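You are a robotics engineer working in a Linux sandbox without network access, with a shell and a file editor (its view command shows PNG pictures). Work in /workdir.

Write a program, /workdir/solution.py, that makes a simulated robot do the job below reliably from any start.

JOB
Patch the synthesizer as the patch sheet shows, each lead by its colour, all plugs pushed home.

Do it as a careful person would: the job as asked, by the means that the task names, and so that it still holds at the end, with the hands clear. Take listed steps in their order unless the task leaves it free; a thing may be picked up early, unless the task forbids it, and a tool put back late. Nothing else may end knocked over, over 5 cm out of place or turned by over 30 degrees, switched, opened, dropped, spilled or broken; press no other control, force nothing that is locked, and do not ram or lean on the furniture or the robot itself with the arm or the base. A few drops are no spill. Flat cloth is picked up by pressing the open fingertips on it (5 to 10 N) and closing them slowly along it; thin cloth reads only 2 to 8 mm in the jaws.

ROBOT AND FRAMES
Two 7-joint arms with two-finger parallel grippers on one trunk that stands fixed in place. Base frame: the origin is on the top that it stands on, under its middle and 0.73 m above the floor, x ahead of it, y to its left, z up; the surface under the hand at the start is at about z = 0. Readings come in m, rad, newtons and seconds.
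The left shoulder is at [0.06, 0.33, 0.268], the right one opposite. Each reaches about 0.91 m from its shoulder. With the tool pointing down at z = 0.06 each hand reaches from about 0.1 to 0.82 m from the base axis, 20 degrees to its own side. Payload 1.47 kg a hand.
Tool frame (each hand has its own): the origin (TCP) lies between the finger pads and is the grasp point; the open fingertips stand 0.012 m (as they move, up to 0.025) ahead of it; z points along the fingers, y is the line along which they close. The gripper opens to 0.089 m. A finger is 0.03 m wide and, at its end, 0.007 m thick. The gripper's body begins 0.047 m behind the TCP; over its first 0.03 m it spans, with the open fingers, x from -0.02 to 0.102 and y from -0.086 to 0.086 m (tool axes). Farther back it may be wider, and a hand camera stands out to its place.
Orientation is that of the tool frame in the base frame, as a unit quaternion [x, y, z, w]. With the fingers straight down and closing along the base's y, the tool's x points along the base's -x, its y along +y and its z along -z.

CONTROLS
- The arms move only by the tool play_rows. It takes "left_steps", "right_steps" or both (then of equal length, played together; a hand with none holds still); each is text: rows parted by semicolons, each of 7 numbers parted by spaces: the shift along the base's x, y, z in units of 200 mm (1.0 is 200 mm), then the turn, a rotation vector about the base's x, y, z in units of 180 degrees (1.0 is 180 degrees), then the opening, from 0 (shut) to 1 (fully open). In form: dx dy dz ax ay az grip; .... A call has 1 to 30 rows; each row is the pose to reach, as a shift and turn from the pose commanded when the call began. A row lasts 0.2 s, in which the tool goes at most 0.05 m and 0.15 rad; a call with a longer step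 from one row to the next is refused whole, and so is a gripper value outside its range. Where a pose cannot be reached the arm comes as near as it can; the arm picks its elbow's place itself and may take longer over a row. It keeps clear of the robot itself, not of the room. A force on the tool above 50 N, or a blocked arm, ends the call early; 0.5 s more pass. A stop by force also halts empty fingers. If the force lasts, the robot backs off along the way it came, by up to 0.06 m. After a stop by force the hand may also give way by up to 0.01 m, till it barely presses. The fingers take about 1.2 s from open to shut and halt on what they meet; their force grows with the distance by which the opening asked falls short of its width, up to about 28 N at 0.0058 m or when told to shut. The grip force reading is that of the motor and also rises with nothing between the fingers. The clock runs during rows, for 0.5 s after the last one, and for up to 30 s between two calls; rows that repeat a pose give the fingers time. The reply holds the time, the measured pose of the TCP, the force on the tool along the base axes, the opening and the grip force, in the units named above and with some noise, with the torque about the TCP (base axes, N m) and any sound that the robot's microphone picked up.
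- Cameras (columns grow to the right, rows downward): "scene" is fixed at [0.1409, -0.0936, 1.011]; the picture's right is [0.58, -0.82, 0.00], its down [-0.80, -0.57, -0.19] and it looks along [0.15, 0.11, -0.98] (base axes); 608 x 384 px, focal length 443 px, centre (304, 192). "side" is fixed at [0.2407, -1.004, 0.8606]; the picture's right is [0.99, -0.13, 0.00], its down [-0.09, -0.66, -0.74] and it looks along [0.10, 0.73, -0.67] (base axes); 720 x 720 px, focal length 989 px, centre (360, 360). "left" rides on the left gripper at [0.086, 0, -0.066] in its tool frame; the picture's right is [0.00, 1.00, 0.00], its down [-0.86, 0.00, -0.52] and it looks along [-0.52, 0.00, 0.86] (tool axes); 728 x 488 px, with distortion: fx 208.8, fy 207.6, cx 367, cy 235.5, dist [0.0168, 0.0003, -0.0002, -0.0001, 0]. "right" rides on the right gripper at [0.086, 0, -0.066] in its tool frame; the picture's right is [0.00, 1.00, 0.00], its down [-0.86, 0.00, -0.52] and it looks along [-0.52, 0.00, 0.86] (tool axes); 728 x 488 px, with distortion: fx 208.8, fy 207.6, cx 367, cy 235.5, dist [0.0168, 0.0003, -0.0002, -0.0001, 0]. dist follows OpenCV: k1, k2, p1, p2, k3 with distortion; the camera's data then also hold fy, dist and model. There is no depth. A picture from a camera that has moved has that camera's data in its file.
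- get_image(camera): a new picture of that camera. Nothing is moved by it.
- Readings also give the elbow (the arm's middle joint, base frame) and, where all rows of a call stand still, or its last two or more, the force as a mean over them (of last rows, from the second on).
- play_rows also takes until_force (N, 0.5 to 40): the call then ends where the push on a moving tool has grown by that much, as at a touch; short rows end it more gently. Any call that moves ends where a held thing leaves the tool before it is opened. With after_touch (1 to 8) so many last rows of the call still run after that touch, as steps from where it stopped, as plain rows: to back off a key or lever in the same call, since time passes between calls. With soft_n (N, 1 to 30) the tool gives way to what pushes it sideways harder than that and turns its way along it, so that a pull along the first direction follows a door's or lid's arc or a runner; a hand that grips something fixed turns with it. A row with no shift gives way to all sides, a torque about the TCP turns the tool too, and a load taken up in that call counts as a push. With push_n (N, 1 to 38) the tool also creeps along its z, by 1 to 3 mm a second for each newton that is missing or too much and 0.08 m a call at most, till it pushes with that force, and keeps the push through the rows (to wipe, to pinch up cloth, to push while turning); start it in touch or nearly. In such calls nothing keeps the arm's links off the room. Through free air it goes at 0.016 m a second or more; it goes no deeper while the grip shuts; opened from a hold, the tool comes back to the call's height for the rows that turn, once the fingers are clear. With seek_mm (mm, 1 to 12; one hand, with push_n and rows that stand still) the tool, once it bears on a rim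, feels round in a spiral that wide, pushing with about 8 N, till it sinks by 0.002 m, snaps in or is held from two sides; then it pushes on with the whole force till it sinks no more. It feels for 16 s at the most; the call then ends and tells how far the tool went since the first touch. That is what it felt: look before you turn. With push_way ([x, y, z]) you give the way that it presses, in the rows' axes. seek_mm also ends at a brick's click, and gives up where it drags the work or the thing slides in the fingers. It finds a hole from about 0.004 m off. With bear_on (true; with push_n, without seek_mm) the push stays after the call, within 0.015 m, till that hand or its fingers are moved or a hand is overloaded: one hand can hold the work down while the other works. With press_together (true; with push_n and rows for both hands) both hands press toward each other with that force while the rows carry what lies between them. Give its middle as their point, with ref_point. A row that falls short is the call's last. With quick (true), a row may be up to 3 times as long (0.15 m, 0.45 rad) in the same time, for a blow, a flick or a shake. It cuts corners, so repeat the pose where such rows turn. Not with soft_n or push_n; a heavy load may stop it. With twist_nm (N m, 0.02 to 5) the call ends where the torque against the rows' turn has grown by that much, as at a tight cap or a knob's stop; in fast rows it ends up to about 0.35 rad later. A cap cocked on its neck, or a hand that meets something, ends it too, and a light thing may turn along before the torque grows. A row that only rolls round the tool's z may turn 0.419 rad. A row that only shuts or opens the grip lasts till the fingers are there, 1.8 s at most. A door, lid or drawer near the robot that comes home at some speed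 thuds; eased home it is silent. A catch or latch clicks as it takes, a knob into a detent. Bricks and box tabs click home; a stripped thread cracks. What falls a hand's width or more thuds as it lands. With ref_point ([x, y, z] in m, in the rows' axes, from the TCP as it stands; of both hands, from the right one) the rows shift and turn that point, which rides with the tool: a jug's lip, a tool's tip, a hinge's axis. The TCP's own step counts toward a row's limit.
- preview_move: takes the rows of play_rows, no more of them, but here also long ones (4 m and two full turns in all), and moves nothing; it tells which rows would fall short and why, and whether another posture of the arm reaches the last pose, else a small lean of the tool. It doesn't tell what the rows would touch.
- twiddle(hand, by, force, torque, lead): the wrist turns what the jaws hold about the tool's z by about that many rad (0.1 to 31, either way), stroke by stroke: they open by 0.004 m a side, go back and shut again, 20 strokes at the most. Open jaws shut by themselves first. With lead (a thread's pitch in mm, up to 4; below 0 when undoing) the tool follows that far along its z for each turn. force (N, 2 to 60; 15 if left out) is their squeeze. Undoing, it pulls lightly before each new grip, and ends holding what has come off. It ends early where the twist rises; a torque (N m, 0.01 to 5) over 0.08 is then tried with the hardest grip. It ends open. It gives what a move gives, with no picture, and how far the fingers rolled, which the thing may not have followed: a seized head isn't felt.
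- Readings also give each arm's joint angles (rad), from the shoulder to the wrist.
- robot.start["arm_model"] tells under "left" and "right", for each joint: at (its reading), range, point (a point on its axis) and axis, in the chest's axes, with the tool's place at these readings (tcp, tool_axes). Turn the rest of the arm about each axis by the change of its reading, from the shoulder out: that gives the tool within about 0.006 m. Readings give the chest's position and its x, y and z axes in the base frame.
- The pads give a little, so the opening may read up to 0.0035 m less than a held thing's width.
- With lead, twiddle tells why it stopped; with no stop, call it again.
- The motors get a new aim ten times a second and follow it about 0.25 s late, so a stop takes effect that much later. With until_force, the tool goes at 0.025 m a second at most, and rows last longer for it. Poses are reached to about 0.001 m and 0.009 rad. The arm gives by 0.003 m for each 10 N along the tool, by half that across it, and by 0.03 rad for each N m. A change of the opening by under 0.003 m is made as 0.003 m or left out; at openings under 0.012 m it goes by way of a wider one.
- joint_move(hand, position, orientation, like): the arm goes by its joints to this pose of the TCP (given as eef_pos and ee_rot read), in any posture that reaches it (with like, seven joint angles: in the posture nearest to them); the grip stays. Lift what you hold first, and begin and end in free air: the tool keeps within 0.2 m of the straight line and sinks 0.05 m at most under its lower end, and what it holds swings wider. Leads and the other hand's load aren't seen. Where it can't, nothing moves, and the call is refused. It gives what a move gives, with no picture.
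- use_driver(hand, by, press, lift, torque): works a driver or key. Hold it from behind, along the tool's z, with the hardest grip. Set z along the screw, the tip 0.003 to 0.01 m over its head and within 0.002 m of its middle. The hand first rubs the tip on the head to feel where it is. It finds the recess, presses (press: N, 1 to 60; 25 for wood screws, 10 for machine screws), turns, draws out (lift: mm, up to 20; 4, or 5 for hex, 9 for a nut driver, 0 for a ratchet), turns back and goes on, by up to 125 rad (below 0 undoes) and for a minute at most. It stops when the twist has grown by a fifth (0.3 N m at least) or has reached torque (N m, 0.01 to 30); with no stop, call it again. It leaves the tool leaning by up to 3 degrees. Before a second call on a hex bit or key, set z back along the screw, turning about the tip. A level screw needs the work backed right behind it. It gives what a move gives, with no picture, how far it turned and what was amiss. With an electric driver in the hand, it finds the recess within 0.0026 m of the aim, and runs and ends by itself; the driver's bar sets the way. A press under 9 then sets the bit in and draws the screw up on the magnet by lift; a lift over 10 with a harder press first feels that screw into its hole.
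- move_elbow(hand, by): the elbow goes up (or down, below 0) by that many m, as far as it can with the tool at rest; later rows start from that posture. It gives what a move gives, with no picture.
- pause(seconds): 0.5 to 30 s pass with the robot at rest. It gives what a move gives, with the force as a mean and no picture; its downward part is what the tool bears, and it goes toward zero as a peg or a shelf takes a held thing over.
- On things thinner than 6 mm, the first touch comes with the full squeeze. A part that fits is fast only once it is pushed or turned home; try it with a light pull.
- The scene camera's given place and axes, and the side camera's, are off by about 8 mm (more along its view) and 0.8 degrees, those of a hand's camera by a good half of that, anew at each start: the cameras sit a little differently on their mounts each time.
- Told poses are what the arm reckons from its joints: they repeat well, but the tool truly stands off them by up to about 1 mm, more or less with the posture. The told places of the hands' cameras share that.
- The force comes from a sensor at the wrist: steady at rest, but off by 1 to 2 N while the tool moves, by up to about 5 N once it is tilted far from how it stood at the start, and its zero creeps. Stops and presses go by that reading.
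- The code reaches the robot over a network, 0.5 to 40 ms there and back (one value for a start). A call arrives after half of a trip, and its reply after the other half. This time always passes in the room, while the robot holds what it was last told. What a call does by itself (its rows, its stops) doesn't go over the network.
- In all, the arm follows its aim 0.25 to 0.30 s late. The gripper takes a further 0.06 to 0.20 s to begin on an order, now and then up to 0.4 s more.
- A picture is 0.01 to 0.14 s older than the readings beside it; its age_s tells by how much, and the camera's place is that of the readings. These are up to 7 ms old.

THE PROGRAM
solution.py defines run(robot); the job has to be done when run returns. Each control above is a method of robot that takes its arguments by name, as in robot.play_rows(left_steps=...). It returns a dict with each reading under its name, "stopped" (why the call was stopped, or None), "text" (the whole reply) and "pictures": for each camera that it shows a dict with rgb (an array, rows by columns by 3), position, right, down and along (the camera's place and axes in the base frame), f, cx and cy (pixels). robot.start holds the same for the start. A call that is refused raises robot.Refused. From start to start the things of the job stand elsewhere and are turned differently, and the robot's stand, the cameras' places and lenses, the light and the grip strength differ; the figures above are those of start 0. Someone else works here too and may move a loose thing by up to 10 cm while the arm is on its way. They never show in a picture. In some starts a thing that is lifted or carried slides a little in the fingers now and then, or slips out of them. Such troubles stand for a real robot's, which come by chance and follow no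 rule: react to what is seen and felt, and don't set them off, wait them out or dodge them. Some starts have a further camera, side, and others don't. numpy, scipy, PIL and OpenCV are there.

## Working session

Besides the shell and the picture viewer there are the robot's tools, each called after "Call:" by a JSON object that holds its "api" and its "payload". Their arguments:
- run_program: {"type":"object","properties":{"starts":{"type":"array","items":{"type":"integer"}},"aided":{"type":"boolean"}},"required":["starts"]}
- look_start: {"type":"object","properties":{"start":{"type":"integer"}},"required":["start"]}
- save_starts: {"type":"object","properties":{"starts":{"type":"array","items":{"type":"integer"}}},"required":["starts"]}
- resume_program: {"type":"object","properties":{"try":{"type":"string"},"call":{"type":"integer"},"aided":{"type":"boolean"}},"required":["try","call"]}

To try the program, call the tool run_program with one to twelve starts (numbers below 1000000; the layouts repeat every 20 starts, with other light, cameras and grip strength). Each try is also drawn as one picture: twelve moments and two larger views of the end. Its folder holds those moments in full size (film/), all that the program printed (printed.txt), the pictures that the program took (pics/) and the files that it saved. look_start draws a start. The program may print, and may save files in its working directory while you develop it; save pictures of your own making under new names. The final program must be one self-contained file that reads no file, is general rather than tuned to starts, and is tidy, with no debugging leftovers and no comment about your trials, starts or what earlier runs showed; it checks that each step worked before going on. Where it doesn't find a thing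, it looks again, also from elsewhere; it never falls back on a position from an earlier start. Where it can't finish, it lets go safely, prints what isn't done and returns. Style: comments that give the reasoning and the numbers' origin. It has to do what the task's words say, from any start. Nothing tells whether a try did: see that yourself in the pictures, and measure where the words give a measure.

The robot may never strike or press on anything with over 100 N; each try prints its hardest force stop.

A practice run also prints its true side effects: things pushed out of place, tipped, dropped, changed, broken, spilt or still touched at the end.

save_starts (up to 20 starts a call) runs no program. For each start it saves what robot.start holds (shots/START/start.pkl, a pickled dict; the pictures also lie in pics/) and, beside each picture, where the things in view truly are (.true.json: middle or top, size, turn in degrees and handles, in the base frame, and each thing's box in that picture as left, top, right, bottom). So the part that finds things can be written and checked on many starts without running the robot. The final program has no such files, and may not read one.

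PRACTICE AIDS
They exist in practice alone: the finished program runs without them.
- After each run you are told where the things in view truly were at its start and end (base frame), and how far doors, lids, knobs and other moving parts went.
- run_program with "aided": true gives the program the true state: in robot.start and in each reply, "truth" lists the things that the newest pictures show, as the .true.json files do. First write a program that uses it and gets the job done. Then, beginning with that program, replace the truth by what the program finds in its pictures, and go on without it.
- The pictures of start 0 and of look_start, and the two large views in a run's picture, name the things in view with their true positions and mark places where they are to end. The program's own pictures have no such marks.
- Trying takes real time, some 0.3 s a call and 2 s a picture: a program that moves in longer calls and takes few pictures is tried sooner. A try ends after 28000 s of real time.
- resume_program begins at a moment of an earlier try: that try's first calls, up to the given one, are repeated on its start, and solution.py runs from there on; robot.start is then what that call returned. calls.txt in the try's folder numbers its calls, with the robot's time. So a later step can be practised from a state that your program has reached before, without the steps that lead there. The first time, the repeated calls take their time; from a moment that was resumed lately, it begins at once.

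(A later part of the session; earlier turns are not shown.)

```bash
cd /workdir && cat src/a_head.py src/c_move.py
```

```text
"""Patch a desktop synthesizer as its patch sheet shows.

The hand cameras find the panel, calibrate themselves on its jack rings and read the sheet.
Each plug is then taken by its barrel with the hand leaning over its cord, so that it can be
stood upright over the jack with the hand still clear of the panel. A plug that lies too near
the case for that grip is first laid down in a freer place. Over the jack both cameras measure
how the plug sits in the fingers; then it is pushed in until it snaps home.

Lengths are in metres, forces in newtons, and angles in degrees except for the joints'.
"""
import functools
import itertools
from collections import namedtuple

import cv2
import numpy as np
from scipy.optimize import least_squares
from scipy.spatial.transform import Rotation

X, Y, Z = np.eye(3)
DOWN = np.diag([-1.0, 1.0, -1.0])  # the tool's axes with the fingers straight down

# The things, as measured in rectified pictures. The synthesizer's frame has its origin on the
# bench under the middle of the case, with x away from the robot and y to the left.
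BOARD_Z, PANEL_Z = 0.009, 0.0665
BOARD = ((-0.160, -0.370, -0.1), (0.160, 0.370, BOARD_Z))
CASE = ((-0.098, -0.164, -0.1), (0.098, 0.164, PANEL_Z))
CHEEKS = (((-0.098, 0.150, -0.1), (0.098, 0.164, 0.070)),
          ((-0.098, -0.164, -0.1), (0.098, -0.150, 0.070)))
KNOBS = ((0.036, -0.137, 0.0), (0.060, 0.137, 0.081))
ROWS = {"OUT": -0.006, "IN": -0.061}
JACKS = {(row, column): np.array([x, 0.125 - 0.05 * column, PANEL_Z])
         for row, x in ROWS.items() for column in range(6)}
RING = (0.0040, 0.0086)  # inner and outer radius of the bright ring round a jack

# The sheet leans back by 60 degrees and draws the six modules in the panel's own order.
SHEET_WIDTH, SHEET_LENGTH, SHEET_LEAN = 0.42, 0.304, 60
SHEET_PITCH, SHEET_ROWS, SHEET_HEADER = 0.0645, {"OUT": 0.1746, "IN": 0.124}, 0.254

# A plug, along its axis from the middle of its coloured barrel toward the tip.
TAIL, SHOULDER, COLLAR, TIP = -0.0305, -0.0165, 0.0185, 0.0485
BARREL_RADIUS, PIN_RADIUS = 0.0075, 0.0032
HOME_Z = PANEL_Z + COLLAR  # the barrel's middle once the collar is down on the jack
CORD_LENGTH = 0.42
# Most cords of seated plugs arch up to 0.17 m, but a narrow loop can stand 0.27 m high. A hand
# that holds a plug cannot pass over such a loop, as the plug's own cord is too short for that.
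OVER_CORDS, OVER_LOOPS = 0.195, 0.285

# Each lead's hue with its tolerance, and the saturation that tells it from the most similar
# things near by (the wall and the board's rim for yellow, the bench mat for green).
COLOURS = {"red": (358, 14, 0.47), "yellow": (49, 11, 0.54),
           "green": (134, 22, 0.42), "blue": (224, 20, 0.40)}

Plug = namedtuple("Plug", "centre axis")  # the barrel's middle, and the way the tip points
Pose = namedtuple("Pose", "at axes")      # a frame's origin and its axes as columns

# A hand camera's nominal place in its tool frame (right, down and along as columns).
CAMERA = Pose(np.array([0.086, 0, -0.066]),
              np.array([[0, 1, 0], [-0.856, 0, -0.517], [-0.517, 0, 0.856]]).T)


class Trouble(Exception):
    """A step did not work; the caller may look again and retry."""


def unit(v):
    return v / np.linalg.norm(v, axis=-1, keepdims=True)


def turn(axis, degrees):
    return Rotation.from_rotvec(np.radians(degrees) * unit(np.asarray(axis, float))).as_matrix()


def angle_between(a, b):
    return np.degrees(np.arccos(np.clip(np.sum(unit(a) * unit(b), axis=-1), -1, 1)))


def turn_between(a, b):
    """The rotation vector (rad) that takes the axes a to the axes b."""
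    return Rotation.from_matrix(b @ a.T).as_rotvec()


def to_world(frame, points):
    return np.asarray(points) @ frame.axes.T + frame.at


def to_frame(frame, points):
    return (np.asarray(points) - frame.at) @ frame.axes


def box_corners(box):
    return np.array(list(itertools.product(*zip(*box))))


def box_distance(points, box):
    low, high = np.array(box)
    beyond = np.maximum(low - points, points - high)
    return np.linalg.norm(np.maximum(beyond, 0), axis=-1) + np.minimum(beyond.max(axis=-1), 0)


def segment_distance(points, a, b):
    share = np.clip((points - a) @ (b - a) / np.sum((b - a) ** 2), 0, 1)
    return np.linalg.norm(points - a - share[..., None] * (b - a), axis=-1)


def plug_points(plug, start=TAIL, end=TIP):
    return plug.centre + np.linspace(start, end, 10)[:, None] * plug.axis


def gripper_boxes(opening):
    """The gripper's outline in the tool frame, measured in side views; the fingertips first."""
    w = opening / 2
    finger = [((-0.0155, w, 0.012), (0.0155, w + 0.007, 0.025)),
              ((-0.0155, w, -0.018), (0.0155, w + 0.0135, 0.012)),
              ((-0.012, w, -0.030), (0.012, w + 0.022, -0.018)),
              ((-0.012, w, -0.038), (0.012, w + 0.036, -0.030)),
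              ((-0.012, w, -0.075), (0.012, w + 0.050, -0.038))]
    boxes = []
    for (x0, y0, z0), (x1, y1, z1) in finger:
        boxes += [((x0, y0, z0), (x1, y1, z1)), ((x0, -y1, z0), (x1, -y0, z1))]
    return boxes + [((-0.026, -0.040, -0.075), (0.026, 0.040, -0.050)),   # palm
                    ((-0.038, -0.052, -0.158), (0.038, 0.052, -0.075)),   # body
                    ((-0.038, -0.038, -0.200), (0.038, 0.038, -0.158)),   # flange
                    ((-0.057, -0.017, -0.122), (-0.035, 0.017, -0.084)),  # box on the body
                    ((0.035, -0.013, -0.130), (0.085, 0.013, -0.090)),    # camera bracket
                    ((0.076, -0.013, -0.100), (0.108, 0.013, -0.068))]    # camera


# ---------------------------------------------------------------------------------- moving

@functools.lru_cache(maxsize=None)
def gripper_points(opening):
    """Points over the gripper's outline; the first 16 are the corners of the fingertips."""
    boxes = gripper_boxes(opening)
    points = [box_corners(box) for box in boxes[:2]]
    for box in boxes[2:]:
        ticks = [np.linspace(a, b, int(np.ceil((b - a) / 0.02)) + 1) for a, b in zip(*box)]
        grid = np.array(list(itertools.product(*ticks)))
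        points.append(grid[box_distance(grid, box) > -1e-6])
    return np.concatenate(points)


def stack(poses):
    return Pose(np.array([pose.at for pose in poses]), np.array([pose.axes for pose in poses]))


def carry_points(tools, points):
    """Points given in the tool frame, for each of a stack of tool poses."""
    return tools.at[:, None] + points @ tools.axes.transpose(0, 2, 1)


def blend(a, b, pivot=np.zeros(3)):
    """Poses after a and up to b, 25 mm or 0.15 rad apart; the tool's point pivot goes straight."""
    start, end, spin = to_world(a, pivot), to_world(b, pivot), turn_between(a.axes, b.axes)
    count = int(max(np.linalg.norm(end - start) / 0.025, np.linalg.norm(spin) / 0.15)) + 1
    poses = []
    for share in np.arange(1, count + 1) / count:
        axes = Rotation.from_rotvec(spin * share).as_matrix() @ a.axes
        poses.append(Pose(start + share * (end - start) - axes @ pivot, axes))
    return poses


def raised(pose, by):
    return Pose(pose.at + by * Z, pose.axes)


def shortfall(value, wanted):
    """0 where the value is as large as wanted, rising to 1 where it is nothing."""
    return np.maximum(1 - value / wanted, 0)


class Scene:
    """Where things are, and how much room they leave."""

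    def __init__(self):
        self.synth = self.sheet = None
        self.seated = {}  # jack: colour
        self.loose = {}   # colour: plugs last seen lying about
        self.failed_grips = []
        # How far out each arm may go: a wall closes the bench's left end, the right one is open.
        self.reach = {1: 0.465, -1: 0.62}

    def jack(self, jack):
        return to_world(self.synth, JACKS[jack])

    def ground(self, points):
        """The height of the surface under each point."""
        local = to_frame(self.synth, points)[..., :2]
        height = np.zeros(local.shape[:-1])
        for low, high in (BOARD, CASE, *CHEEKS):
            height[np.all((local > low[:2]) & (local < high[:2]), axis=-1)] = high[2]
        return height

    def room(self, points):
        """Each point's distance from the bench, the board, the synthesizer and the sheet."""
        if self.synth is None:
            return points[..., 2] - 0.2  # until it is seen, keep well over the work
        local = to_frame(self.synth, points)
        room = functools.reduce(np.minimum, (box_distance(local, box) for box in
                                             (BOARD, CASE, KNOBS, *CHEEKS)), points[..., 2])
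        # Until the sheet is read, all the room behind the board may be taken by it.
        sheet = self.sheet or Pose(to_world(self.synth, 0.16 * X), self.synth.axes)
        paper = Pose(sheet.at, sheet.axes @ turn(Y, -SHEET_LEAN))
        half = SHEET_WIDTH / 2 if self.sheet else 0.5
        return np.minimum(room, box_distance(to_frame(paper, points),
                                             ((0, -half, -0.2), (SHEET_LENGTH, half, 0))))

    def cord_room(self, points, height):
        """Distance from the space that the cords of seated plugs arch through."""
        if not self.seated:
            return np.full(points.shape[:-1], np.inf)
        local = to_frame(self.synth, points)
        return np.minimum(box_distance(local, ((-0.2, -0.33, 0), (0.2, 0.33, OVER_CORDS - 0.015))),
                          box_distance(local, ((-0.13, -0.2, 0), (0.13, 0.2, height - 0.015))))

    def plug_obstacles(self, but=None):
        """Points along the plugs that stand or lie about."""
        plugs = [Plug(self.jack(jack) + (HOME_Z - PANEL_Z) * Z, -Z) for jack in self.seated]
        plugs += [plug for plugs in self.loose.values() for plug in plugs if plug is not but]
        return np.concatenate([np.zeros((0, 3))] + [plug_points(plug) for plug in plugs])

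    def cord_stems(self):
        """Points along the seated plugs' cords, which rise straight for some 4 cm."""
        return np.array([self.jack(jack) + height * Z for jack in self.seated
                         for height in np.arange(0.055, 0.095, 0.008)]).reshape(-1, 3)

    def hand_room(self, tools, opening, but=None):
        """The least room round the gripper at each tool pose; its tips may touch the ground."""
        points = carry_points(tools, gripper_points(opening))
        room = self.room(points[:, 16:]).min(axis=1)
        if self.synth is None:
            return room
        plugs = gripper_distances(tools, opening, self.plug_obstacles(but)) - BARREL_RADIUS
        return np.minimum(room, plugs.min(axis=1, initial=np.inf))


def gripper_distances(tools, opening, points):
    """The distance of each point from the gripper, at each tool pose."""
    local = (points - tools.at[:, None]) @ tools.axes
    return functools.reduce(np.minimum, (box_distance(local, box) for box in gripper_boxes(opening)))


class Arm:
    """An arm's kinematics, for many postures at once. The third joint is the spare one."""

    FREE = [0, 1, 3, 4, 5, 6]
    BENDS = np.linspace(-0.9, 0.9, 7)  # farther bends bring the shoulder near a singular posture
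    # Balls round the upper arm, the elbow and its bulges, the forearm, the wrist and the hand.
    RADII = np.array([0.06, 0.06, 0.055, 0.055, 0.055, 0.05, 0.05, 0.05, 0.065, 0.05,
                      0.055, 0.065, 0.04, 0.03])

    def __init__(self, start, name):
        model = start["arm_model"][name]
        chest = Pose(np.array(start["chest position"]), np.array(start["chest axes"]).T)
        self.told = np.array(model["at"])
        self.low, self.high = np.array(model["range"]).T
        self.high[3] = 3.04  # folded farther, the elbow brings the arm too near itself
        self.points = to_world(chest, model["point"])
        self.ways = unit(np.array(model["axis"]) @ chest.axes.T)
        self.tool = Pose(to_world(chest, model["tcp"]), Rotation.from_matrix(
            chest.axes @ np.array(model["tool_axes"]).T).as_matrix())
        self.crosses = np.array([np.cross(np.eye(3), way) for way in self.ways])
        self.side = 1 if name == "left" else -1

    def forward(self, joints):
        """The tool poses, and a point on each joint's axis and its direction."""
        angles = (np.atleast_2d(joints) - self.told)[..., None, None]
        turns = (np.eye(3) + np.sin(angles) * self.crosses
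                 + (1 - np.cos(angles)) * (self.crosses @ self.crosses))
        axes, shift = np.tile(np.eye(3), (len(turns), 1, 1)), np.zeros((len(turns), 3))
        points, ways = np.empty((2, len(turns), 7, 3))
        for i in range(7):
            points[:, i], ways[:, i] = axes @ self.points[i] + shift, axes @ self.ways[i]
            axes = axes @ turns[:, i]
            shift = points[:, i] - axes @ self.points[i]
        return Pose(axes @ self.tool.at + shift, axes @ self.tool.axes), points, ways

    def jacobian(self, tools, points, ways):
        # Turns are weighted by 0.3 m, about the distance from the wrist to the fingertips.
        columns = np.concatenate([np.cross(ways, tools.at[:, None] - points), 0.3 * ways], axis=2)
        return columns[:, self.FREE].transpose(0, 2, 1)

    def solve(self, goals, joints):
        """The postures that reach the goals, from these seeds; NaN where none is found."""
        joints = np.array(joints, float)
        for _ in range(20):
            tools, points, ways = self.forward(joints)
            x, z = tools.axes[..., 0], tools.axes[..., 2]
            roll = np.arctan2(np.sum(z * np.cross(x, goals.axes[..., 0]), axis=1),
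                              np.sum(x * goals.axes[..., 0], axis=1))
            spin = np.cross(z, goals.axes[..., 2]) + z * roll[:, None]
            error = np.concatenate([goals.at - tools.at, 0.3 * spin], axis=1)
            there = np.abs(error).max(axis=1) < 1e-4
            if there.all():
                break
            jacobian = self.jacobian(tools, points, ways)
            across = jacobian.transpose(0, 2, 1)
            step = np.linalg.solve(across @ jacobian + 2e-5 * np.eye(6), across @ error[..., None])[..., 0]
            joints[:, self.FREE] += step / np.maximum(1, np.abs(step[:, :5]).max(axis=1) / 0.4)[:, None]
        joints[~there] = np.nan
        return joints

    def postures(self, goals):
        """For each goal, the elbow-up posture at each bend."""
        goals = Pose(*(np.repeat(part, len(self.BENDS), axis=0) for part in goals))
        wrist = goals.at - 0.247 * goals.axes[..., 2] - self.points[0]
        seeds = np.tile([0, 0.1, 0, 2.2, 0, 1.0, 0], (len(wrist), 1))
        seeds[:, 2] = np.resize(self.BENDS, len(wrist))
        seeds[:, 0] = np.arctan2(wrist[:, 1], wrist[:, 0]) * self.ways[0, 2] - seeds[:, 2]
        joints = self.solve(goals, seeds)
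        joints[:, [4, 6]] = (joints[:, [4, 6]] + np.pi) % (2 * np.pi) - np.pi
        return joints.reshape(-1, len(self.BENDS), 7)

    def balls(self, tools, points, ways):
        elbow, wrist = points[:, 3], points[:, 4]
        forearm = ways[:, 4] * np.sign(np.sum(ways[:, 4] * (wrist - elbow), axis=1))[:, None]
        arm = [(points[:, 1] + elbow) / 2, elbow, elbow + 0.065 * ways[:, 3],
               elbow - 0.065 * ways[:, 3], wrist - 0.26 * forearm, wrist - 0.19 * forearm,
               wrist - 0.13 * forearm, wrist - 0.07 * forearm, wrist]
        hand = carry_points(tools, np.array([(0, 0, -0.22), (0, 0, -0.15), (0, 0, -0.07),
                                             (0, 0, -0.005), (0.09, 0, -0.09)]))
        return np.concatenate([np.stack(arm, axis=1), hand], axis=1)


class Hand:
    """Plans and makes one arm's moves. Long moves go by the joints, in short hops that have been
    checked, since the robot's own choice of elbow takes no heed of the room."""

    PARKED = np.array([0, -0.45, 0, 1.95, 0, 0.7, -2.3])  # at its own side, over the other's way

    def __init__(self, job, name):
        self.job, self.name, self.scene = job, name, job.scene
        self.arm, self.camera = Arm(job.reading, name), Camera()
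        self.side = self.arm.side
        self.asked = self.width  # the opening last asked for
        self.held = None         # the plug in the fingers, in the tool frame
        self.span = 0.0          # the opening that was read on that plug
        self.other = None

    def read(self, what):
        return np.array(self.job.reading[f"{self.name}_{what}"])

    @property
    def pose(self):
        return Pose(self.read("eef_pos"), Rotation.from_quat(self.read("ee_rot")).as_matrix())

    @property
    def joints(self):
        return self.read("joint angles")

    @property
    def width(self):
        return float(self.read("gripper_width"))

    @property
    def opening(self):
        return round(self.width, 3)

    @property
    def outline(self):
        """Points over the gripper and the plug that it holds, in the tool frame."""
        held = [] if self.held is None else [plug_points(self.held)]
        return np.concatenate([gripper_points(self.opening), *held])

    @property
    def travel_height(self):
        empty = self.held is None and self.other.held is None
        return OVER_LOOPS if empty and self.scene.seated else OVER_CORDS

    def costs(self, joints, other=None):
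        """How awkward each posture is; infinite where it is not allowed.

        other: the other arm's posture for each, if it will not stand as it does now.
        """
        shape, joints = joints.shape[:-1], joints.reshape(-1, 7)
        valid = np.isfinite(joints).all(axis=1)
        joints = np.where(valid[:, None], joints, self.PARKED)
        state = self.arm.forward(joints)
        balls, radii = self.arm.balls(*state), Arm.RADII
        others = self.other.arm.balls(*self.other.arm.forward(
            self.other.joints if other is None else other))
        apart = np.linalg.norm(balls[:, :, None] - others[:, None], axis=-1) - radii[:, None] - radii
        apart[:, 11:, 11:] = np.inf  # the grippers may meet; their outlines are checked instead
        foot = self.arm.points[0]
        room = np.min([
            (self.scene.reach[self.side] - self.side * balls[..., 1] - radii).min(axis=1) * 3,
            (self.scene.room(balls[:, :10]) - radii[:10]).min(axis=1) - 0.01,
            (np.linalg.norm(balls[..., :2], axis=-1) - radii).min(axis=1) - 0.05,  # the mast
            (segment_distance(balls[:, 8:], foot * (1, 1, 0), foot + 0.1 * Z)
             - radii[8:]).min(axis=1) - 0.065,
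            apart.min(axis=(1, 2)) - 0.015], axis=0)
        slack = np.minimum(joints - self.arm.low, self.arm.high - joints).min(axis=1)
        agility = np.linalg.svd(self.arm.jacobian(*state), compute_uv=False)[:, -1]
        costs = (2 * shortfall(room, 0.04) ** 2 + 2 * shortfall(slack, 0.2) ** 2
                 + 2 * shortfall(agility, 0.07) ** 2 + 0.3 * np.abs(joints[:, 2]))
        allowed = valid & (room > 0) & (slack > 0.03) & (agility > 0.015)
        return np.where(allowed, costs, np.inf).reshape(shape)

    def best_postures(self, goals, other=None):
        joints = self.arm.postures(goals)
        costs = self.costs(joints, other if other is None or len(other) == 1
                           else np.repeat(other, len(Arm.BENDS), axis=0))
        return joints[np.arange(len(joints)), costs.argmin(axis=1)], costs.min(axis=1)

    def route(self, poses, start):
        """The easiest unbroken run of postures from start through the poses, and its cost."""
        seeds = np.tile(start, (len(Arm.BENDS), 1))
        seeds[:, 0] += seeds[:, 2] - Arm.BENDS
        seeds[:, 2] = Arm.BENDS
        layers = []
        for pose in poses:
            layers.append(self.arm.solve(pose, seeds))
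            seeds = np.where(np.isfinite(layers[-1]), layers[-1], seeds)
        costs = self.costs(np.array(layers))
        costs[:-1] /= len(poses)  # the last posture counts as much as all on the way
        before, totals, choices = start[None], np.zeros(1), []
        for layer, cost in zip(layers, costs):
            jump = np.nan_to_num(np.abs(layer[:, None] - before).max(axis=2), nan=9)
            options = totals + np.where(jump < 0.7, 0.5 * jump ** 2, np.inf)
            choices.append(options.argmin(axis=1))
            before, totals = layer, options.min(axis=1) + cost
        lane, path = totals.argmin(), []
        for layer, choice in zip(layers[::-1], choices[::-1]):
            path.append(layer[lane])
            lane = choice[lane]
        return np.array(path[::-1]), totals.min()

    def swing(self, start, end):
        """Postures straight between two, if they keep the hand clear of everything."""
        path = np.linspace(start, end, int(np.abs(end - start).max() / 0.1) + 2)[1:]
        tools = self.arm.forward(path)[0]
        cords = self.scene.cord_room(carry_points(tools, self.outline), self.travel_height)
        apart = gripper_distances(tools, self.opening, to_world(self.other.pose, self.other.outline))
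        clear = (np.isfinite(self.costs(path)) & (cords.min(axis=1) > 0) & (apart.min(axis=1) > 0.02)
                 & (self.scene.hand_room(tools, self.opening) > 0.02))
        # Leaving a tight place is allowed, but not coming into another.
        return path if clear[-1] and clear[clear.argmax():].all() and clear.argmax() < 4 else None

    def way_to(self, goal):
        for stops in ([], [self.PARKED], [self.PARKED * (1, 1, 1, 1, 1, 1, 0)]):
            ends = [self.joints, *stops, goal]
            legs = [self.swing(a, b) for a, b in zip(ends, ends[1:])]
            if all(leg is not None for leg in legs):
                return np.concatenate(legs)
            if self.held is not None:
                break  # its cord would not reach round by the parking place
        return None

    def follow(self, path, stray=0.008):
        """Go through a run of postures, in hops from which the run strays but little."""
        path = np.vstack([self.joints, path])
        places = self.arm.forward(path)[0].at
        done = 0
        while done < len(path) - 1:
            hop = done + 1
            while hop < len(path) - 1 and np.abs(path[hop + 1] - path[done]).max() < 0.9:
                straight = self.arm.forward(np.linspace(path[done], path[hop + 1], 30))[0].at
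                strays = np.linalg.norm(places[done:hop + 2, None] - straight, axis=2).min(axis=1)
                if strays.max() > stray:
                    break
                hop += 1
            tool = self.arm.forward(path[hop])[0]
            self.hop(Pose(tool.at[0], tool.axes[0]), path[hop])
            done = hop

    def hop(self, pose, joints):
        self.job.call("joint_move", hand=self.name, position=pose.at.tolist(),
                      orientation=Rotation.from_matrix(pose.axes).as_quat().tolist(),
                      like=joints.tolist())
        self.check()

    def travel(self, goal):
        """Take the hand up from where it is and over to a posture."""
        self.rise()
        path = self.way_to(goal)
        if path is None:
            self.other.park()
            path = self.way_to(goal)
        if path is None:
            raise Trouble(f"the {self.name} arm has no clear way")
        self.follow(path)

    def park(self):
        if np.abs(self.joints - self.PARKED).max() > 0.2:
            self.rise()
            path = self.way_to(self.PARKED)
            if path is None:
                raise Trouble(f"the {self.name} arm has no clear way back")
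            self.follow(path)

    def headroom(self, pose):
        """How far the hand has to go up from a pose to be over the cords."""
        return self.travel_height - to_world(pose, self.outline)[:, 2].min()

    def rise(self):
        by = self.headroom(self.pose)
        if by > 0.012:
            path, cost = self.route(blend(self.pose, raised(self.pose, by)), self.joints)
            if np.isfinite(cost):
                self.follow(path)
            else:
                self.slide(raised(self.pose, by), touch=15)

    def glide(self, goal, pivot=np.zeros(3)):
        """A straight move that is too long to leave the elbow to the robot."""
        path, cost = self.route(blend(self.pose, goal, pivot), self.joints)
        if not np.isfinite(cost):
            raise Trouble(f"the {self.name} arm has no room for a straight move")
        self.follow(path, 0.002)

    def slide(self, goal, step=0.01, touch=None):
        """A short straight move. With touch (N) it ends at that push, and tells whether it did."""
        now = self.pose
        shift, spin = goal.at - now.at, turn_between(now.axes, goal.axes)
        count = min(int(max(np.linalg.norm(shift) / step, np.linalg.norm(spin) / 0.08)) + 1, 29)
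        shares = [*(np.arange(1, count + 1) / count), 1.0]  # the last row lets the arm settle
        self.play([np.concatenate([shift / 0.2, spin / np.pi]) * share for share in shares],
                  **({"until_force": touch} if touch else {}))
        return self.check(touch)

    def grip(self, opening):
        self.asked, self.held = opening, None
        self.play([np.zeros(6)] * 2)

    def close_on(self, plug, radius):
        self.grip(0)
        if abs(self.width - 2 * radius) > 0.003:
            raise Trouble(f"the {self.name} hand did not close on the plug")
        self.held, self.span = in_tool(self.pose, plug), self.width

    def press(self, force, rows, **options):
        """Push straight down; tells whether a plug was heard to snap home."""
        self.play([np.zeros(6)] * rows, push_n=force, push_way=[0, 0, -1], **options)
        return "snap" in self.job.reading["text"]

    def play(self, rows, **options):
        grip = min(self.asked / 0.089, 1.0)
        text = "; ".join(" ".join(f"{value:.5f}" for value in (*row, grip)) for row in rows)
        self.job.call("play_rows", **{f"{self.name}_steps": text}, **options)

    def check(self, touch=None):
        """Whether the last move ended at the touch asked for; any other stop is trouble."""
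        stopped = self.job.reading["stopped"]
        if self.held is not None and self.width < self.span - 0.003:
            raise Trouble("the plug slipped out of the grip")
        if stopped and not (touch is True or touch and "as was asked" in stopped):
            raise Trouble(f"the {self.name} arm was stopped: {stopped}")
        return bool(stopped)

    def look(self):
        picture = self.job.robot.get_image(camera=self.name)["pictures"][self.name]
        return self.view_of(picture)

    def view_of(self, picture):
        return View(picture, self.camera, [(hand.pose, hand.width) for hand in (self, self.other)])

    def look_at(self, target, distance, dislike):
        """Take the empty hand where its camera sees the target, and take a picture.

        dislike gives a cost for each direction from the target to the camera.
        """
        self.rise()
        ways = np.array([turn(Z, bearing) @ turn(Y, -height) @ X for height in range(25, 90, 10)
                         for bearing in range(0, 360, 15 if height < 60 else 30)])
        eyes = np.concatenate([target + ways * distance * more for more in (1, 1.2, 1.4)])
        eye_costs = np.tile(dislike(ways), 3) + np.repeat([0, 0.4, 0.8], len(ways))
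        eye_costs += 5 * behind_case(self.scene.synth, target + 0.008 * Z, eyes)
        tilts = list(itertools.product(range(-30, 91, 30), (-30, -15, 0, 15), (-30, 0, 30)))
        turns = np.array([turn(Z, self.side * yaw) @ turn(Y, pitch) @ turn(X, roll) @ DOWN
                          for yaw, pitch, roll in tilts])
        # The camera's picture is clear of the fingers above its middle row.
        local = (target - eyes)[:, None, None] @ turns @ CAMERA.axes
        right, down = (local[..., 0, i] / np.maximum(local[..., 0, 2], 1e-3) for i in (0, 1))
        costs = (eye_costs[:, None] + 0.3 * right ** 2 + (down + 0.3) ** 2
                 + 0.2 * (1 + turns[:, 2, 2]))
        places = eyes[:, None] - turns @ CAMERA.at
        lowest = places[..., 2] + (turns[:, 2] @ gripper_points(self.opening).T).min(axis=1)
        cords = self.scene.cord_room(places + 0.025 * turns[..., 2], self.travel_height)
        costs[(np.abs(right) > 1) | (down < -0.75) | (down > -0.08) | (lowest < 0.19)
              | (cords < 0.015)] = np.inf
        order = np.argsort(costs, axis=None)[:np.isfinite(costs).sum()]
        for batch in np.array_split(order[:900], 6):
            i, j = np.unravel_index(batch, costs.shape)
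            joints, awkward = self.best_postures(Pose(places[i, j], turns[j]))
            totals = costs[i, j] + awkward + 0.15 * np.abs(joints - self.joints).max(axis=1)
            for k in np.argsort(totals)[:12]:
                path = self.way_to(joints[k]) if np.isfinite(totals[k]) else None
                if path is not None:
                    self.follow(path)
                    return self.look()
        raise Trouble(f"the {self.name} hand finds no place to look from")
```

```bash
cd /workdir && sed -n 1,330p src/d_job.py
```

```text
# -------------------------------------------------------------------------------- planning

# How to take a plug: the tool's pose and opening, the arm's posture, the plug in the tool, and
# how far the pads reach down past its axis.
Grip = namedtuple("Grip", "hand plug tool opening joints held depth cost")

# Kinds of grip: the lean over the cord, the station along the plug, and the hand's turn.
# Leaning far, the fingers' corner takes the rear of the barrel and the plug can go straight in.
LEANING = [(lean, -0.010, 0) for lean in (40, 45, 50, 55, 60)]
STEEP = list(itertools.product((-25, -12, 0, 12, 25), [-0.004], (0, 180)))
BY_PIN = list(itertools.product((-25, -12, 0, 12, 25), [0.036], (0, 180)))

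HOVER = 0.015  # the plug's tip over the panel when a carry ends


def in_tool(tool, plug):
    """A plug as the closing fingers set it: in the plane midway between them."""
    return Plug(to_frame(tool, plug.centre) * (1, 0, 1), unit(plug.axis @ tool.axes * (1, 0, 1)))


def in_world(tool, held):
    return Plug(to_world(tool, held.centre), tool.axes @ held.axis)


def compose(frame, pose):
    return Pose(to_world(frame, pose.at), frame.axes @ pose.axes)


def backed(tool, by):
    return Pose(tool.at - by * tool.axes[:, 2], tool.axes)


def frame_of(plug):
    """A frame on a plug with x along it and y level."""
    level = np.cross(Z, plug.axis)
    y = unit(level) if np.linalg.norm(level) > 0.05 else Y
    x = unit(plug.axis - y * (plug.axis @ y))
    return Pose(plug.centre, np.column_stack([x, y, np.cross(x, y)]))


def find_grips(hand, plug, kinds):
    """The grips of these kinds that have room and that the arm can take, best first."""
    scene, frame = hand.scene, frame_of(plug)
    lying = plug.centre[2] - scene.ground(plug.centre[None])[0] < 0.011
    rolls = (0, -4, 4) if lying else (0, -10, 10, -25, 25, -45, 45)
    if abs(plug.axis[2]) > 0.7:
        rolls = range(-180, 180, 20)
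    tools, costs, grips = [], [], []
    for (lean, station, flip), roll, skew in itertools.product(kinds, rolls, (0, -8, 8)):
        # A skewed hand swivels the plug into line as it closes.
        axes = frame.axes @ turn(Z, skew) @ turn(X, roll) @ turn(Y, 180 - lean) @ turn(Z, 180)
        # The plug's axis crosses the pads at this point, 12 mm above their lowest corner.
        x, slope = -0.0105 * np.clip(lean / 35, -1, 1), np.radians(abs(lean))
        cross = np.array([x, 0, 0.025 - (0.012 - (0.0155 - abs(x)) * np.sin(slope)) / np.cos(slope)])
        tools.append(Pose(plug.centre + station * plug.axis - axes @ cross, axes @ turn(Z, flip)))
        costs.append(0.04 * abs(skew) + 0.01 * abs(roll)
                     + 0.02 * abs(lean - (54 if kinds is LEANING else 0)))
    tools = stack(tools)
    for opening in (0.030, 0.023):
        tips = carry_points(tools, gripper_points(opening)[:16])
        lift = np.maximum((scene.ground(tips) + 0.001 - tips[..., 2]).max(axis=1), 0)
        depths = 0.012 - lift * frame.axes[2, 2]
        poses = Pose(tools.at + lift[:, None] * Z, tools.axes)
        fit = np.flatnonzero((depths > (0.0015 if kinds is BY_PIN else 0.0042)) & (lift < 0.012))
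        room = scene.hand_room(Pose(poses.at[fit], poses.axes[fit]), opening, plug)
        fit, room = fit[room > 0.003], room[room > 0.003]
        if not len(fit):
            continue
        joints, awkward = hand.best_postures(Pose(poses.at[fit], poses.axes[fit]), Hand.PARKED[None])
        blind = behind_case(scene.synth, plug.centre + 0.008 * Z,
                            poses.at[fit] + poses.axes[fit] @ CAMERA.at)
        totals = (np.array(costs)[fit] + awkward + blind + 3 * shortfall(room, 0.009)
                  + 4 * shortfall(depths[fit], 0.007) + 0.5 * (opening < 0.03))
        for i, posture, total in zip(fit, joints, totals):
            if np.isfinite(total):
                tool = Pose(poses.at[i], poses.axes[i])
                failed = sum(np.linalg.norm(tool.at - other.at) < 0.008 and np.linalg.norm(
                    turn_between(tool.axes, other.axes)) < 0.2 for other in scene.failed_grips)
                grips.append(Grip(hand, plug, tool, opening, posture, in_tool(tool, plug),
                                  depths[i], total + 3 * failed))
    return sorted(grips, key=lambda grip: grip.cost)


def plan_descent(grip):
    """The postures that come straight down from over the cords to 3 cm above a grip, or None."""
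    hand, near = grip.hand, raised(grip.tool, 0.03)
    first = blend(grip.tool, near)
    path, cost = hand.route(first + blend(near, raised(near, hand.headroom(near))), grip.joints)
    return path[len(first) - 1:][::-1] if np.isfinite(cost) else None


def upright(held, place, yaw):
    """The tool pose that stands a held plug upright with its tip at a place."""
    tilt = np.degrees(np.arctan2(held.axis[0], held.axis[2]))
    axes = turn(Z, yaw) @ DOWN @ turn(Y, -tilt)
    return Pose(place - axes @ (held.centre + TIP * held.axis), axes)


def carry_route(hand, start, joints, goal, held, floor, but=None):
    """Postures that take a held plug from one tool pose to another, and their cost.

    Above the height floor the way is kept as low as there is room for, if need be by a bow
    toward the robot, as a high way would hoist the lead's other plug.
    """
    scene, lifts, ways = hand.scene, np.arange(0, 0.24, 0.015), []
    straight = blend(start, goal, held.centre)
    heights = np.array([to_world(pose, held.centre)[2] for pose in straight])
    stems = np.concatenate([scene.plug_obstacles(but), scene.cord_stems()])
    for bow in (0, 0.03, 0.06) if not floor else (0,):
        poses = [Pose(pose.at - bow * np.sin(np.pi * (i + 1) / len(straight)) * X, pose.axes)
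                 for i, pose in enumerate(straight)]
        tools = stack([raised(pose, lift) for pose in poses for lift in lifts])
        plug = carry_points(tools, plug_points(held))
        apart = np.linalg.norm(plug[:, ::3, None] - stems, axis=-1).min(axis=(1, 2), initial=np.inf)
        bent = gripper_distances(tools, 0.015, scene.cord_stems()).min(axis=1, initial=np.inf)
        room = np.min([scene.hand_room(tools, 0.015, but), scene.room(plug).min(axis=1) - 0.005,
                       apart - 0.01, bent + 0.005], axis=0).reshape(len(poses), -1)
        # Near its end the way needs no more room than the end itself has.
        needed = np.minimum(0.018, room[-1, 0] - 0.002 + 0.004 * np.arange(len(poses))[::-1])
        tight = (room < needed[:, None]) | (plug[..., 2].min(axis=1) < floor).reshape(room.shape)
        least = np.where(tight.any(axis=1), len(lifts) - tight[:, ::-1].argmax(axis=1), 0) * 0.015
        wanted = heights + np.maximum(least, np.append(least[1:], 0))
        # Go up once and down once.
        wanted = np.minimum(np.maximum.accumulate(wanted), np.maximum.accumulate(wanted[::-1])[::-1])
        marks = [start, raised(start, max(wanted[0] - heights[0], 0.025)),
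                 *(raised(pose, max(lift, 0.025 - 0.008 * i))
                   if i < 4 else raised(pose, lift)
                   for i, (pose, lift) in enumerate(zip(poses, wanted - heights))), goal]
        ways.append((20 * (wanted.max() - heights[-1]) * (not floor) + 8 * bow, marks))
    detour, marks = min(ways, key=lambda way: way[0])
    path, cost = hand.route([pose for a, b in zip(marks, marks[1:]) for pose in blend(a, b)], joints)
    return path, cost + detour


def plan_carry(hand, start, joints, held, jack, floor, but=None):
    """The best way from a tool pose to the hover over a jack, its cost and the hand's yaw there."""
    scene, place, yaws = hand.scene, hand.scene.jack(jack), np.arange(-180, 180, 10)
    tools = stack([upright(held, place + (COLLAR - TIP) * Z, yaw) for yaw in yaws])
    room = scene.hand_room(tools, 0.027, but)
    bent = shortfall(gripper_distances(tools, 0.027, scene.cord_stems()), 0.02).sum(axis=1)
    over_panel = scene.ground(carry_points(tools, CAMERA.at[None]))[:, 0] > BOARD_Z
    postures, costs = hand.best_postures(tools, Hand.PARKED[None])
    costs += (3 * shortfall(room, 0.01) + 0.1 * bent + 0.5 * over_panel
              + 0.3 * np.nan_to_num(np.abs(postures[:, 6] - joints[6])))
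    costs[room < 0.003] = np.inf
    plans = [(np.inf, None, None)]
    for i in np.argsort(costs)[:10]:
        if costs[i] < plans[-1][0]:
            goal = upright(held, place + HOVER * Z, yaws[i])
            path, cost = carry_route(hand, start, joints, goal, held, floor, but)
            if costs[i] + cost < plans[-1][0]:
                plans.append((costs[i] + cost, path, yaws[i]))
            if len(plans) > 2:
                break
    return plans[-1]


def along_plug(held):
    """In the holder's frame, its pose with the fingers along the barrel, 13 mm short of the collar."""
    axes = np.column_stack([np.cross(Y, held.axis), Y, held.axis])
    return Pose(held.centre + (0.0055 - 0.025) * held.axis, axes)


def vice_poses(held):
    """In the holder's frame, the other hand's poses on the pin, 8 mm clear of the collar.

    It closes at right angles to the holder, so its pads set the plug in just that plane in which
    it can slide between the holder's.
    """
    return [Pose(held.centre + 0.042 * held.axis - 0.014 * z,
                 np.column_stack([held.axis, np.cross(z, held.axis), z])) for z in (Y, -Y)]


def plan_meetings(holder, other_end):
    """Postures for the holder and for the other hand, 8 cm short of which of the vice poses.

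    The plug and the other hand form a V over the cords. The best meeting comes first.
    """
    held, along = holder.held, along_plug(holder.held)
    tools, vices, choices, costs = [], [], [], []
    for choice, vice in enumerate(vice_poses(held)):
        down, across = unit(held.axis + vice.axes[:, 2]), unit(held.axis - vice.axes[:, 2])
        own = np.column_stack([across, np.cross(down, across), down])
        points = np.concatenate([holder.outline, to_world(vice, gripper_points(0.04))]) - held.centre
        for bearing, tilt, lean in itertools.product(range(50, 131, 20), (-15, 0, 15), range(-40, 41, 20)):
            axes = turn(Z, holder.side * bearing) @ turn(Y, tilt) @ turn(X, lean) @ DOWN @ own.T
            if axes[2, 2] > -0.25:
                continue
            for x, y in itertools.product((0.29, 0.36), (-0.08, 0, 0.08)):
                place = np.array([x, holder.scene.synth.at[1] + y, OVER_CORDS - (points @ axes[2]).min()])
                tools.append(Pose(place - axes @ held.centre, axes))
                vices.append(backed(compose(tools[-1], vice), 0.08))
                choices.append(choice)
                costs.append(6 * np.linalg.norm(place - other_end))
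    before, awkward = holder.best_postures(stack(tools))
    costs = costs + awkward + 0.3 * np.nan_to_num(np.abs(before - holder.joints).max(axis=1))
    fit = np.argsort(costs)[:min(200, np.isfinite(costs).sum())]
    if not len(fit):
        return []
    after, later = holder.best_postures(stack([compose(tools[i], along) for i in fit]))
    helping, also = holder.other.best_postures(stack([vices[i] for i in fit]), before[fit])
    totals = costs[fit] + later + also + np.nan_to_num(np.abs(after - before[fit]).max(axis=1)) ** 2 / 4
    return [(before[fit[k]], helping[k], choices[fit[k]])
            for k in np.argsort(totals)[:30] if np.isfinite(totals[k])]


# --------------------------------------------------------------------------------- the job

class Job:
    def __init__(self, robot):
        self.robot, self.reading, self.scene = robot, robot.start, Scene()
        self.left, self.right = self.hands = Hand(self, "left"), Hand(self, "right")
        self.left.other, self.right.other = self.right, self.left
        self.patch = {}
        self.doubtful = False  # whether a plug that was put in may have come out again
        self.last_seen = {}  # colour: where to look first for its loose plugs

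    def call(self, control, **arguments):
        try:
            self.reading = getattr(self.robot, control)(**arguments)
        except self.robot.Refused as refusal:
            raise Trouble(f"the robot refused a move: {refusal}") from None

    def hand_for(self, point):
        return self.left if point[1] > 0 else self.right

    def free_jacks(self):
        return [jack for jack in JACKS if jack not in self.scene.seated]

    def pose_hand(self, hand, at, axes):
        joints, cost = hand.best_postures(stack([Pose(np.asarray(at), axes)]))
        if not np.isfinite(cost[0]):
            raise Trouble(f"the {hand.name} hand cannot get there")
        hand.travel(joints[0])

    # ---- finding things

    def find_synth(self):
        """Find the panel, in the pictures at the start or else from other places."""
        views = [hand.view_of(self.reading["pictures"][hand.name]) for hand in self.hands]
        for hand in self.hands:
            hand.grip(0.03)
        spots = iter(itertools.product((0.36, 0.28, 0.46), (0.12, -0.12, 0.25, -0.25)))
        while True:
            score, synth = max((find_panel(view, list(JACKS)) for view in views), key=lambda e: e[0])
            if score > 0.66:
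                break
            spot = next(spots, None)
            if spot is None:
                raise Trouble("the synthesizer is nowhere to be seen")
            hand = self.hand_for(spot)
            self.pose_hand(hand, (*spot, 0.27), turn(Z, 20 * hand.side) @ DOWN)
            views = [hand.look()]
        self.scene.synth = synth
        # The bench runs on for 0.1 m or more past the board's end.
        self.scene.reach[1] = max(self.scene.reach[1], synth.at[1] + BOARD[1][1] + 0.085)

    def calibrate(self):
        """Fit both cameras' mounts, from views of the panel with the hand turned and tilted."""
        sightings = []
        middle = to_world(self.scene.synth, (-0.035, 0, PANEL_Z))
        for hand in self.hands:
            hand.other.park()
            for yaw, pitch, roll in ((0, 0, 0), (60, -10, 0), (20, -30, 0), (-20, 10, -20)):
                axes = turn(Z, hand.side * yaw) @ turn(Y, pitch) @ turn(X, hand.side * roll) @ DOWN
                eye = middle - 0.23 * axes @ CAMERA.axes @ unit(np.array([0, -0.35, 1]))
                try:
                    self.pose_hand(hand, eye - axes @ CAMERA.at, axes)
                except Trouble:
                    continue
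                view = hand.look()
                self.follow_synth(view, 0.012)
                sightings.append((view, find_rings(view, self.scene.synth, JACKS, 0.014)))
        self.scene.synth, miss = fit_panel(sightings, self.scene.synth,
                                           [hand.camera for hand in self.hands])
        for hand in self.hands:
            views = [view for view, rings in sightings if view.camera is hand.camera and len(rings) > 7]
            if len(views) < 2 or miss > 0.5:
                raise Trouble("the cameras could not be calibrated")
            balance_white(views[0], self.scene.synth)

    def follow_synth(self, view, reach=0.006):
        """Notice in a view from above if the synthesizer has been moved, and tell whether it has."""
        scene, before = self.scene, self.scene.synth
        # From a low angle, a small error in height would pass for a shift.
        jacks = [jack for jack in self.free_jacks() if view.shows(scene.jack(jack))
                 and angle_between(view.at - scene.jack(jack), Z) < 50]
        if len(jacks) < 4:
            return False
        synth, rings = before, find_rings(view, before, jacks, reach)
        if len(rings) <= len(jacks) / 3:
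            score, synth = find_panel(view, self.free_jacks())
            rings = find_rings(view, synth, self.free_jacks(), 0.008) if score > 0.66 else {}
            if len(rings) < len(self.free_jacks()) - 2:
                return False
        if len(rings) < 4:
            return False
        synth, spots = fit_panel([(view, rings)], synth)[0], [JACKS[jack] for jack in rings]
        # The arm's told pose is itself off by a millimetre.
        if np.linalg.norm(to_world(synth, spots) - to_world(before, spots), axis=1).mean() > 0.002:
            scene.synth = synth
        return scene.synth is not before

    def find_patch(self):
        """Read the sheet, from in front of it and, if that fails, from other places."""
        for x, y, z, pitch in ((0.13, 0, 0.38, -28), (0.08, 0.1, 0.38, -33), (0.08, -0.1, 0.38, -33),
                               (0.15, 0, 0.42, -20), (0.02, 0, 0.36, -38)):
            at = to_world(self.scene.synth, (x, y, z))
            hand = self.left if y > 0 else self.right
            try:
                hand.other.park()
                self.pose_hand(hand, at, self.scene.synth.axes @ turn(Y, pitch) @ DOWN)
                self.scene.sheet, self.patch = read_sheet(hand.look(), self.scene.synth)
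                return
            except Trouble as trouble:
                print(f"Reading the sheet: {trouble}.")
        raise Trouble("the patch sheet could not be read")

    def may_be_loose(self, points):
        """Where a loose plug can be: not in the case, the sheet or a jack."""
        scene = self.scene
        # The sheet's coloured marks would pass for plugs, were places close before it allowed.
        free = (scene.room(points) > 0.003) & (points[:, 2] < 0.15)
        free &= (scene.room(points + 0.02 * X) > 0) | (points[:, 0] < scene.synth.at[0] + 0.1) | (points[:, 2] < 0.025)
        for jack in scene.seated:
            free &= segment_distance(points, scene.jack(jack), scene.jack(jack) + 0.04 * Z) > 0.013
        return free

    def look_round(self, hand, target, count=2):
        """Views of a place from well apart, from the open side of it."""
```

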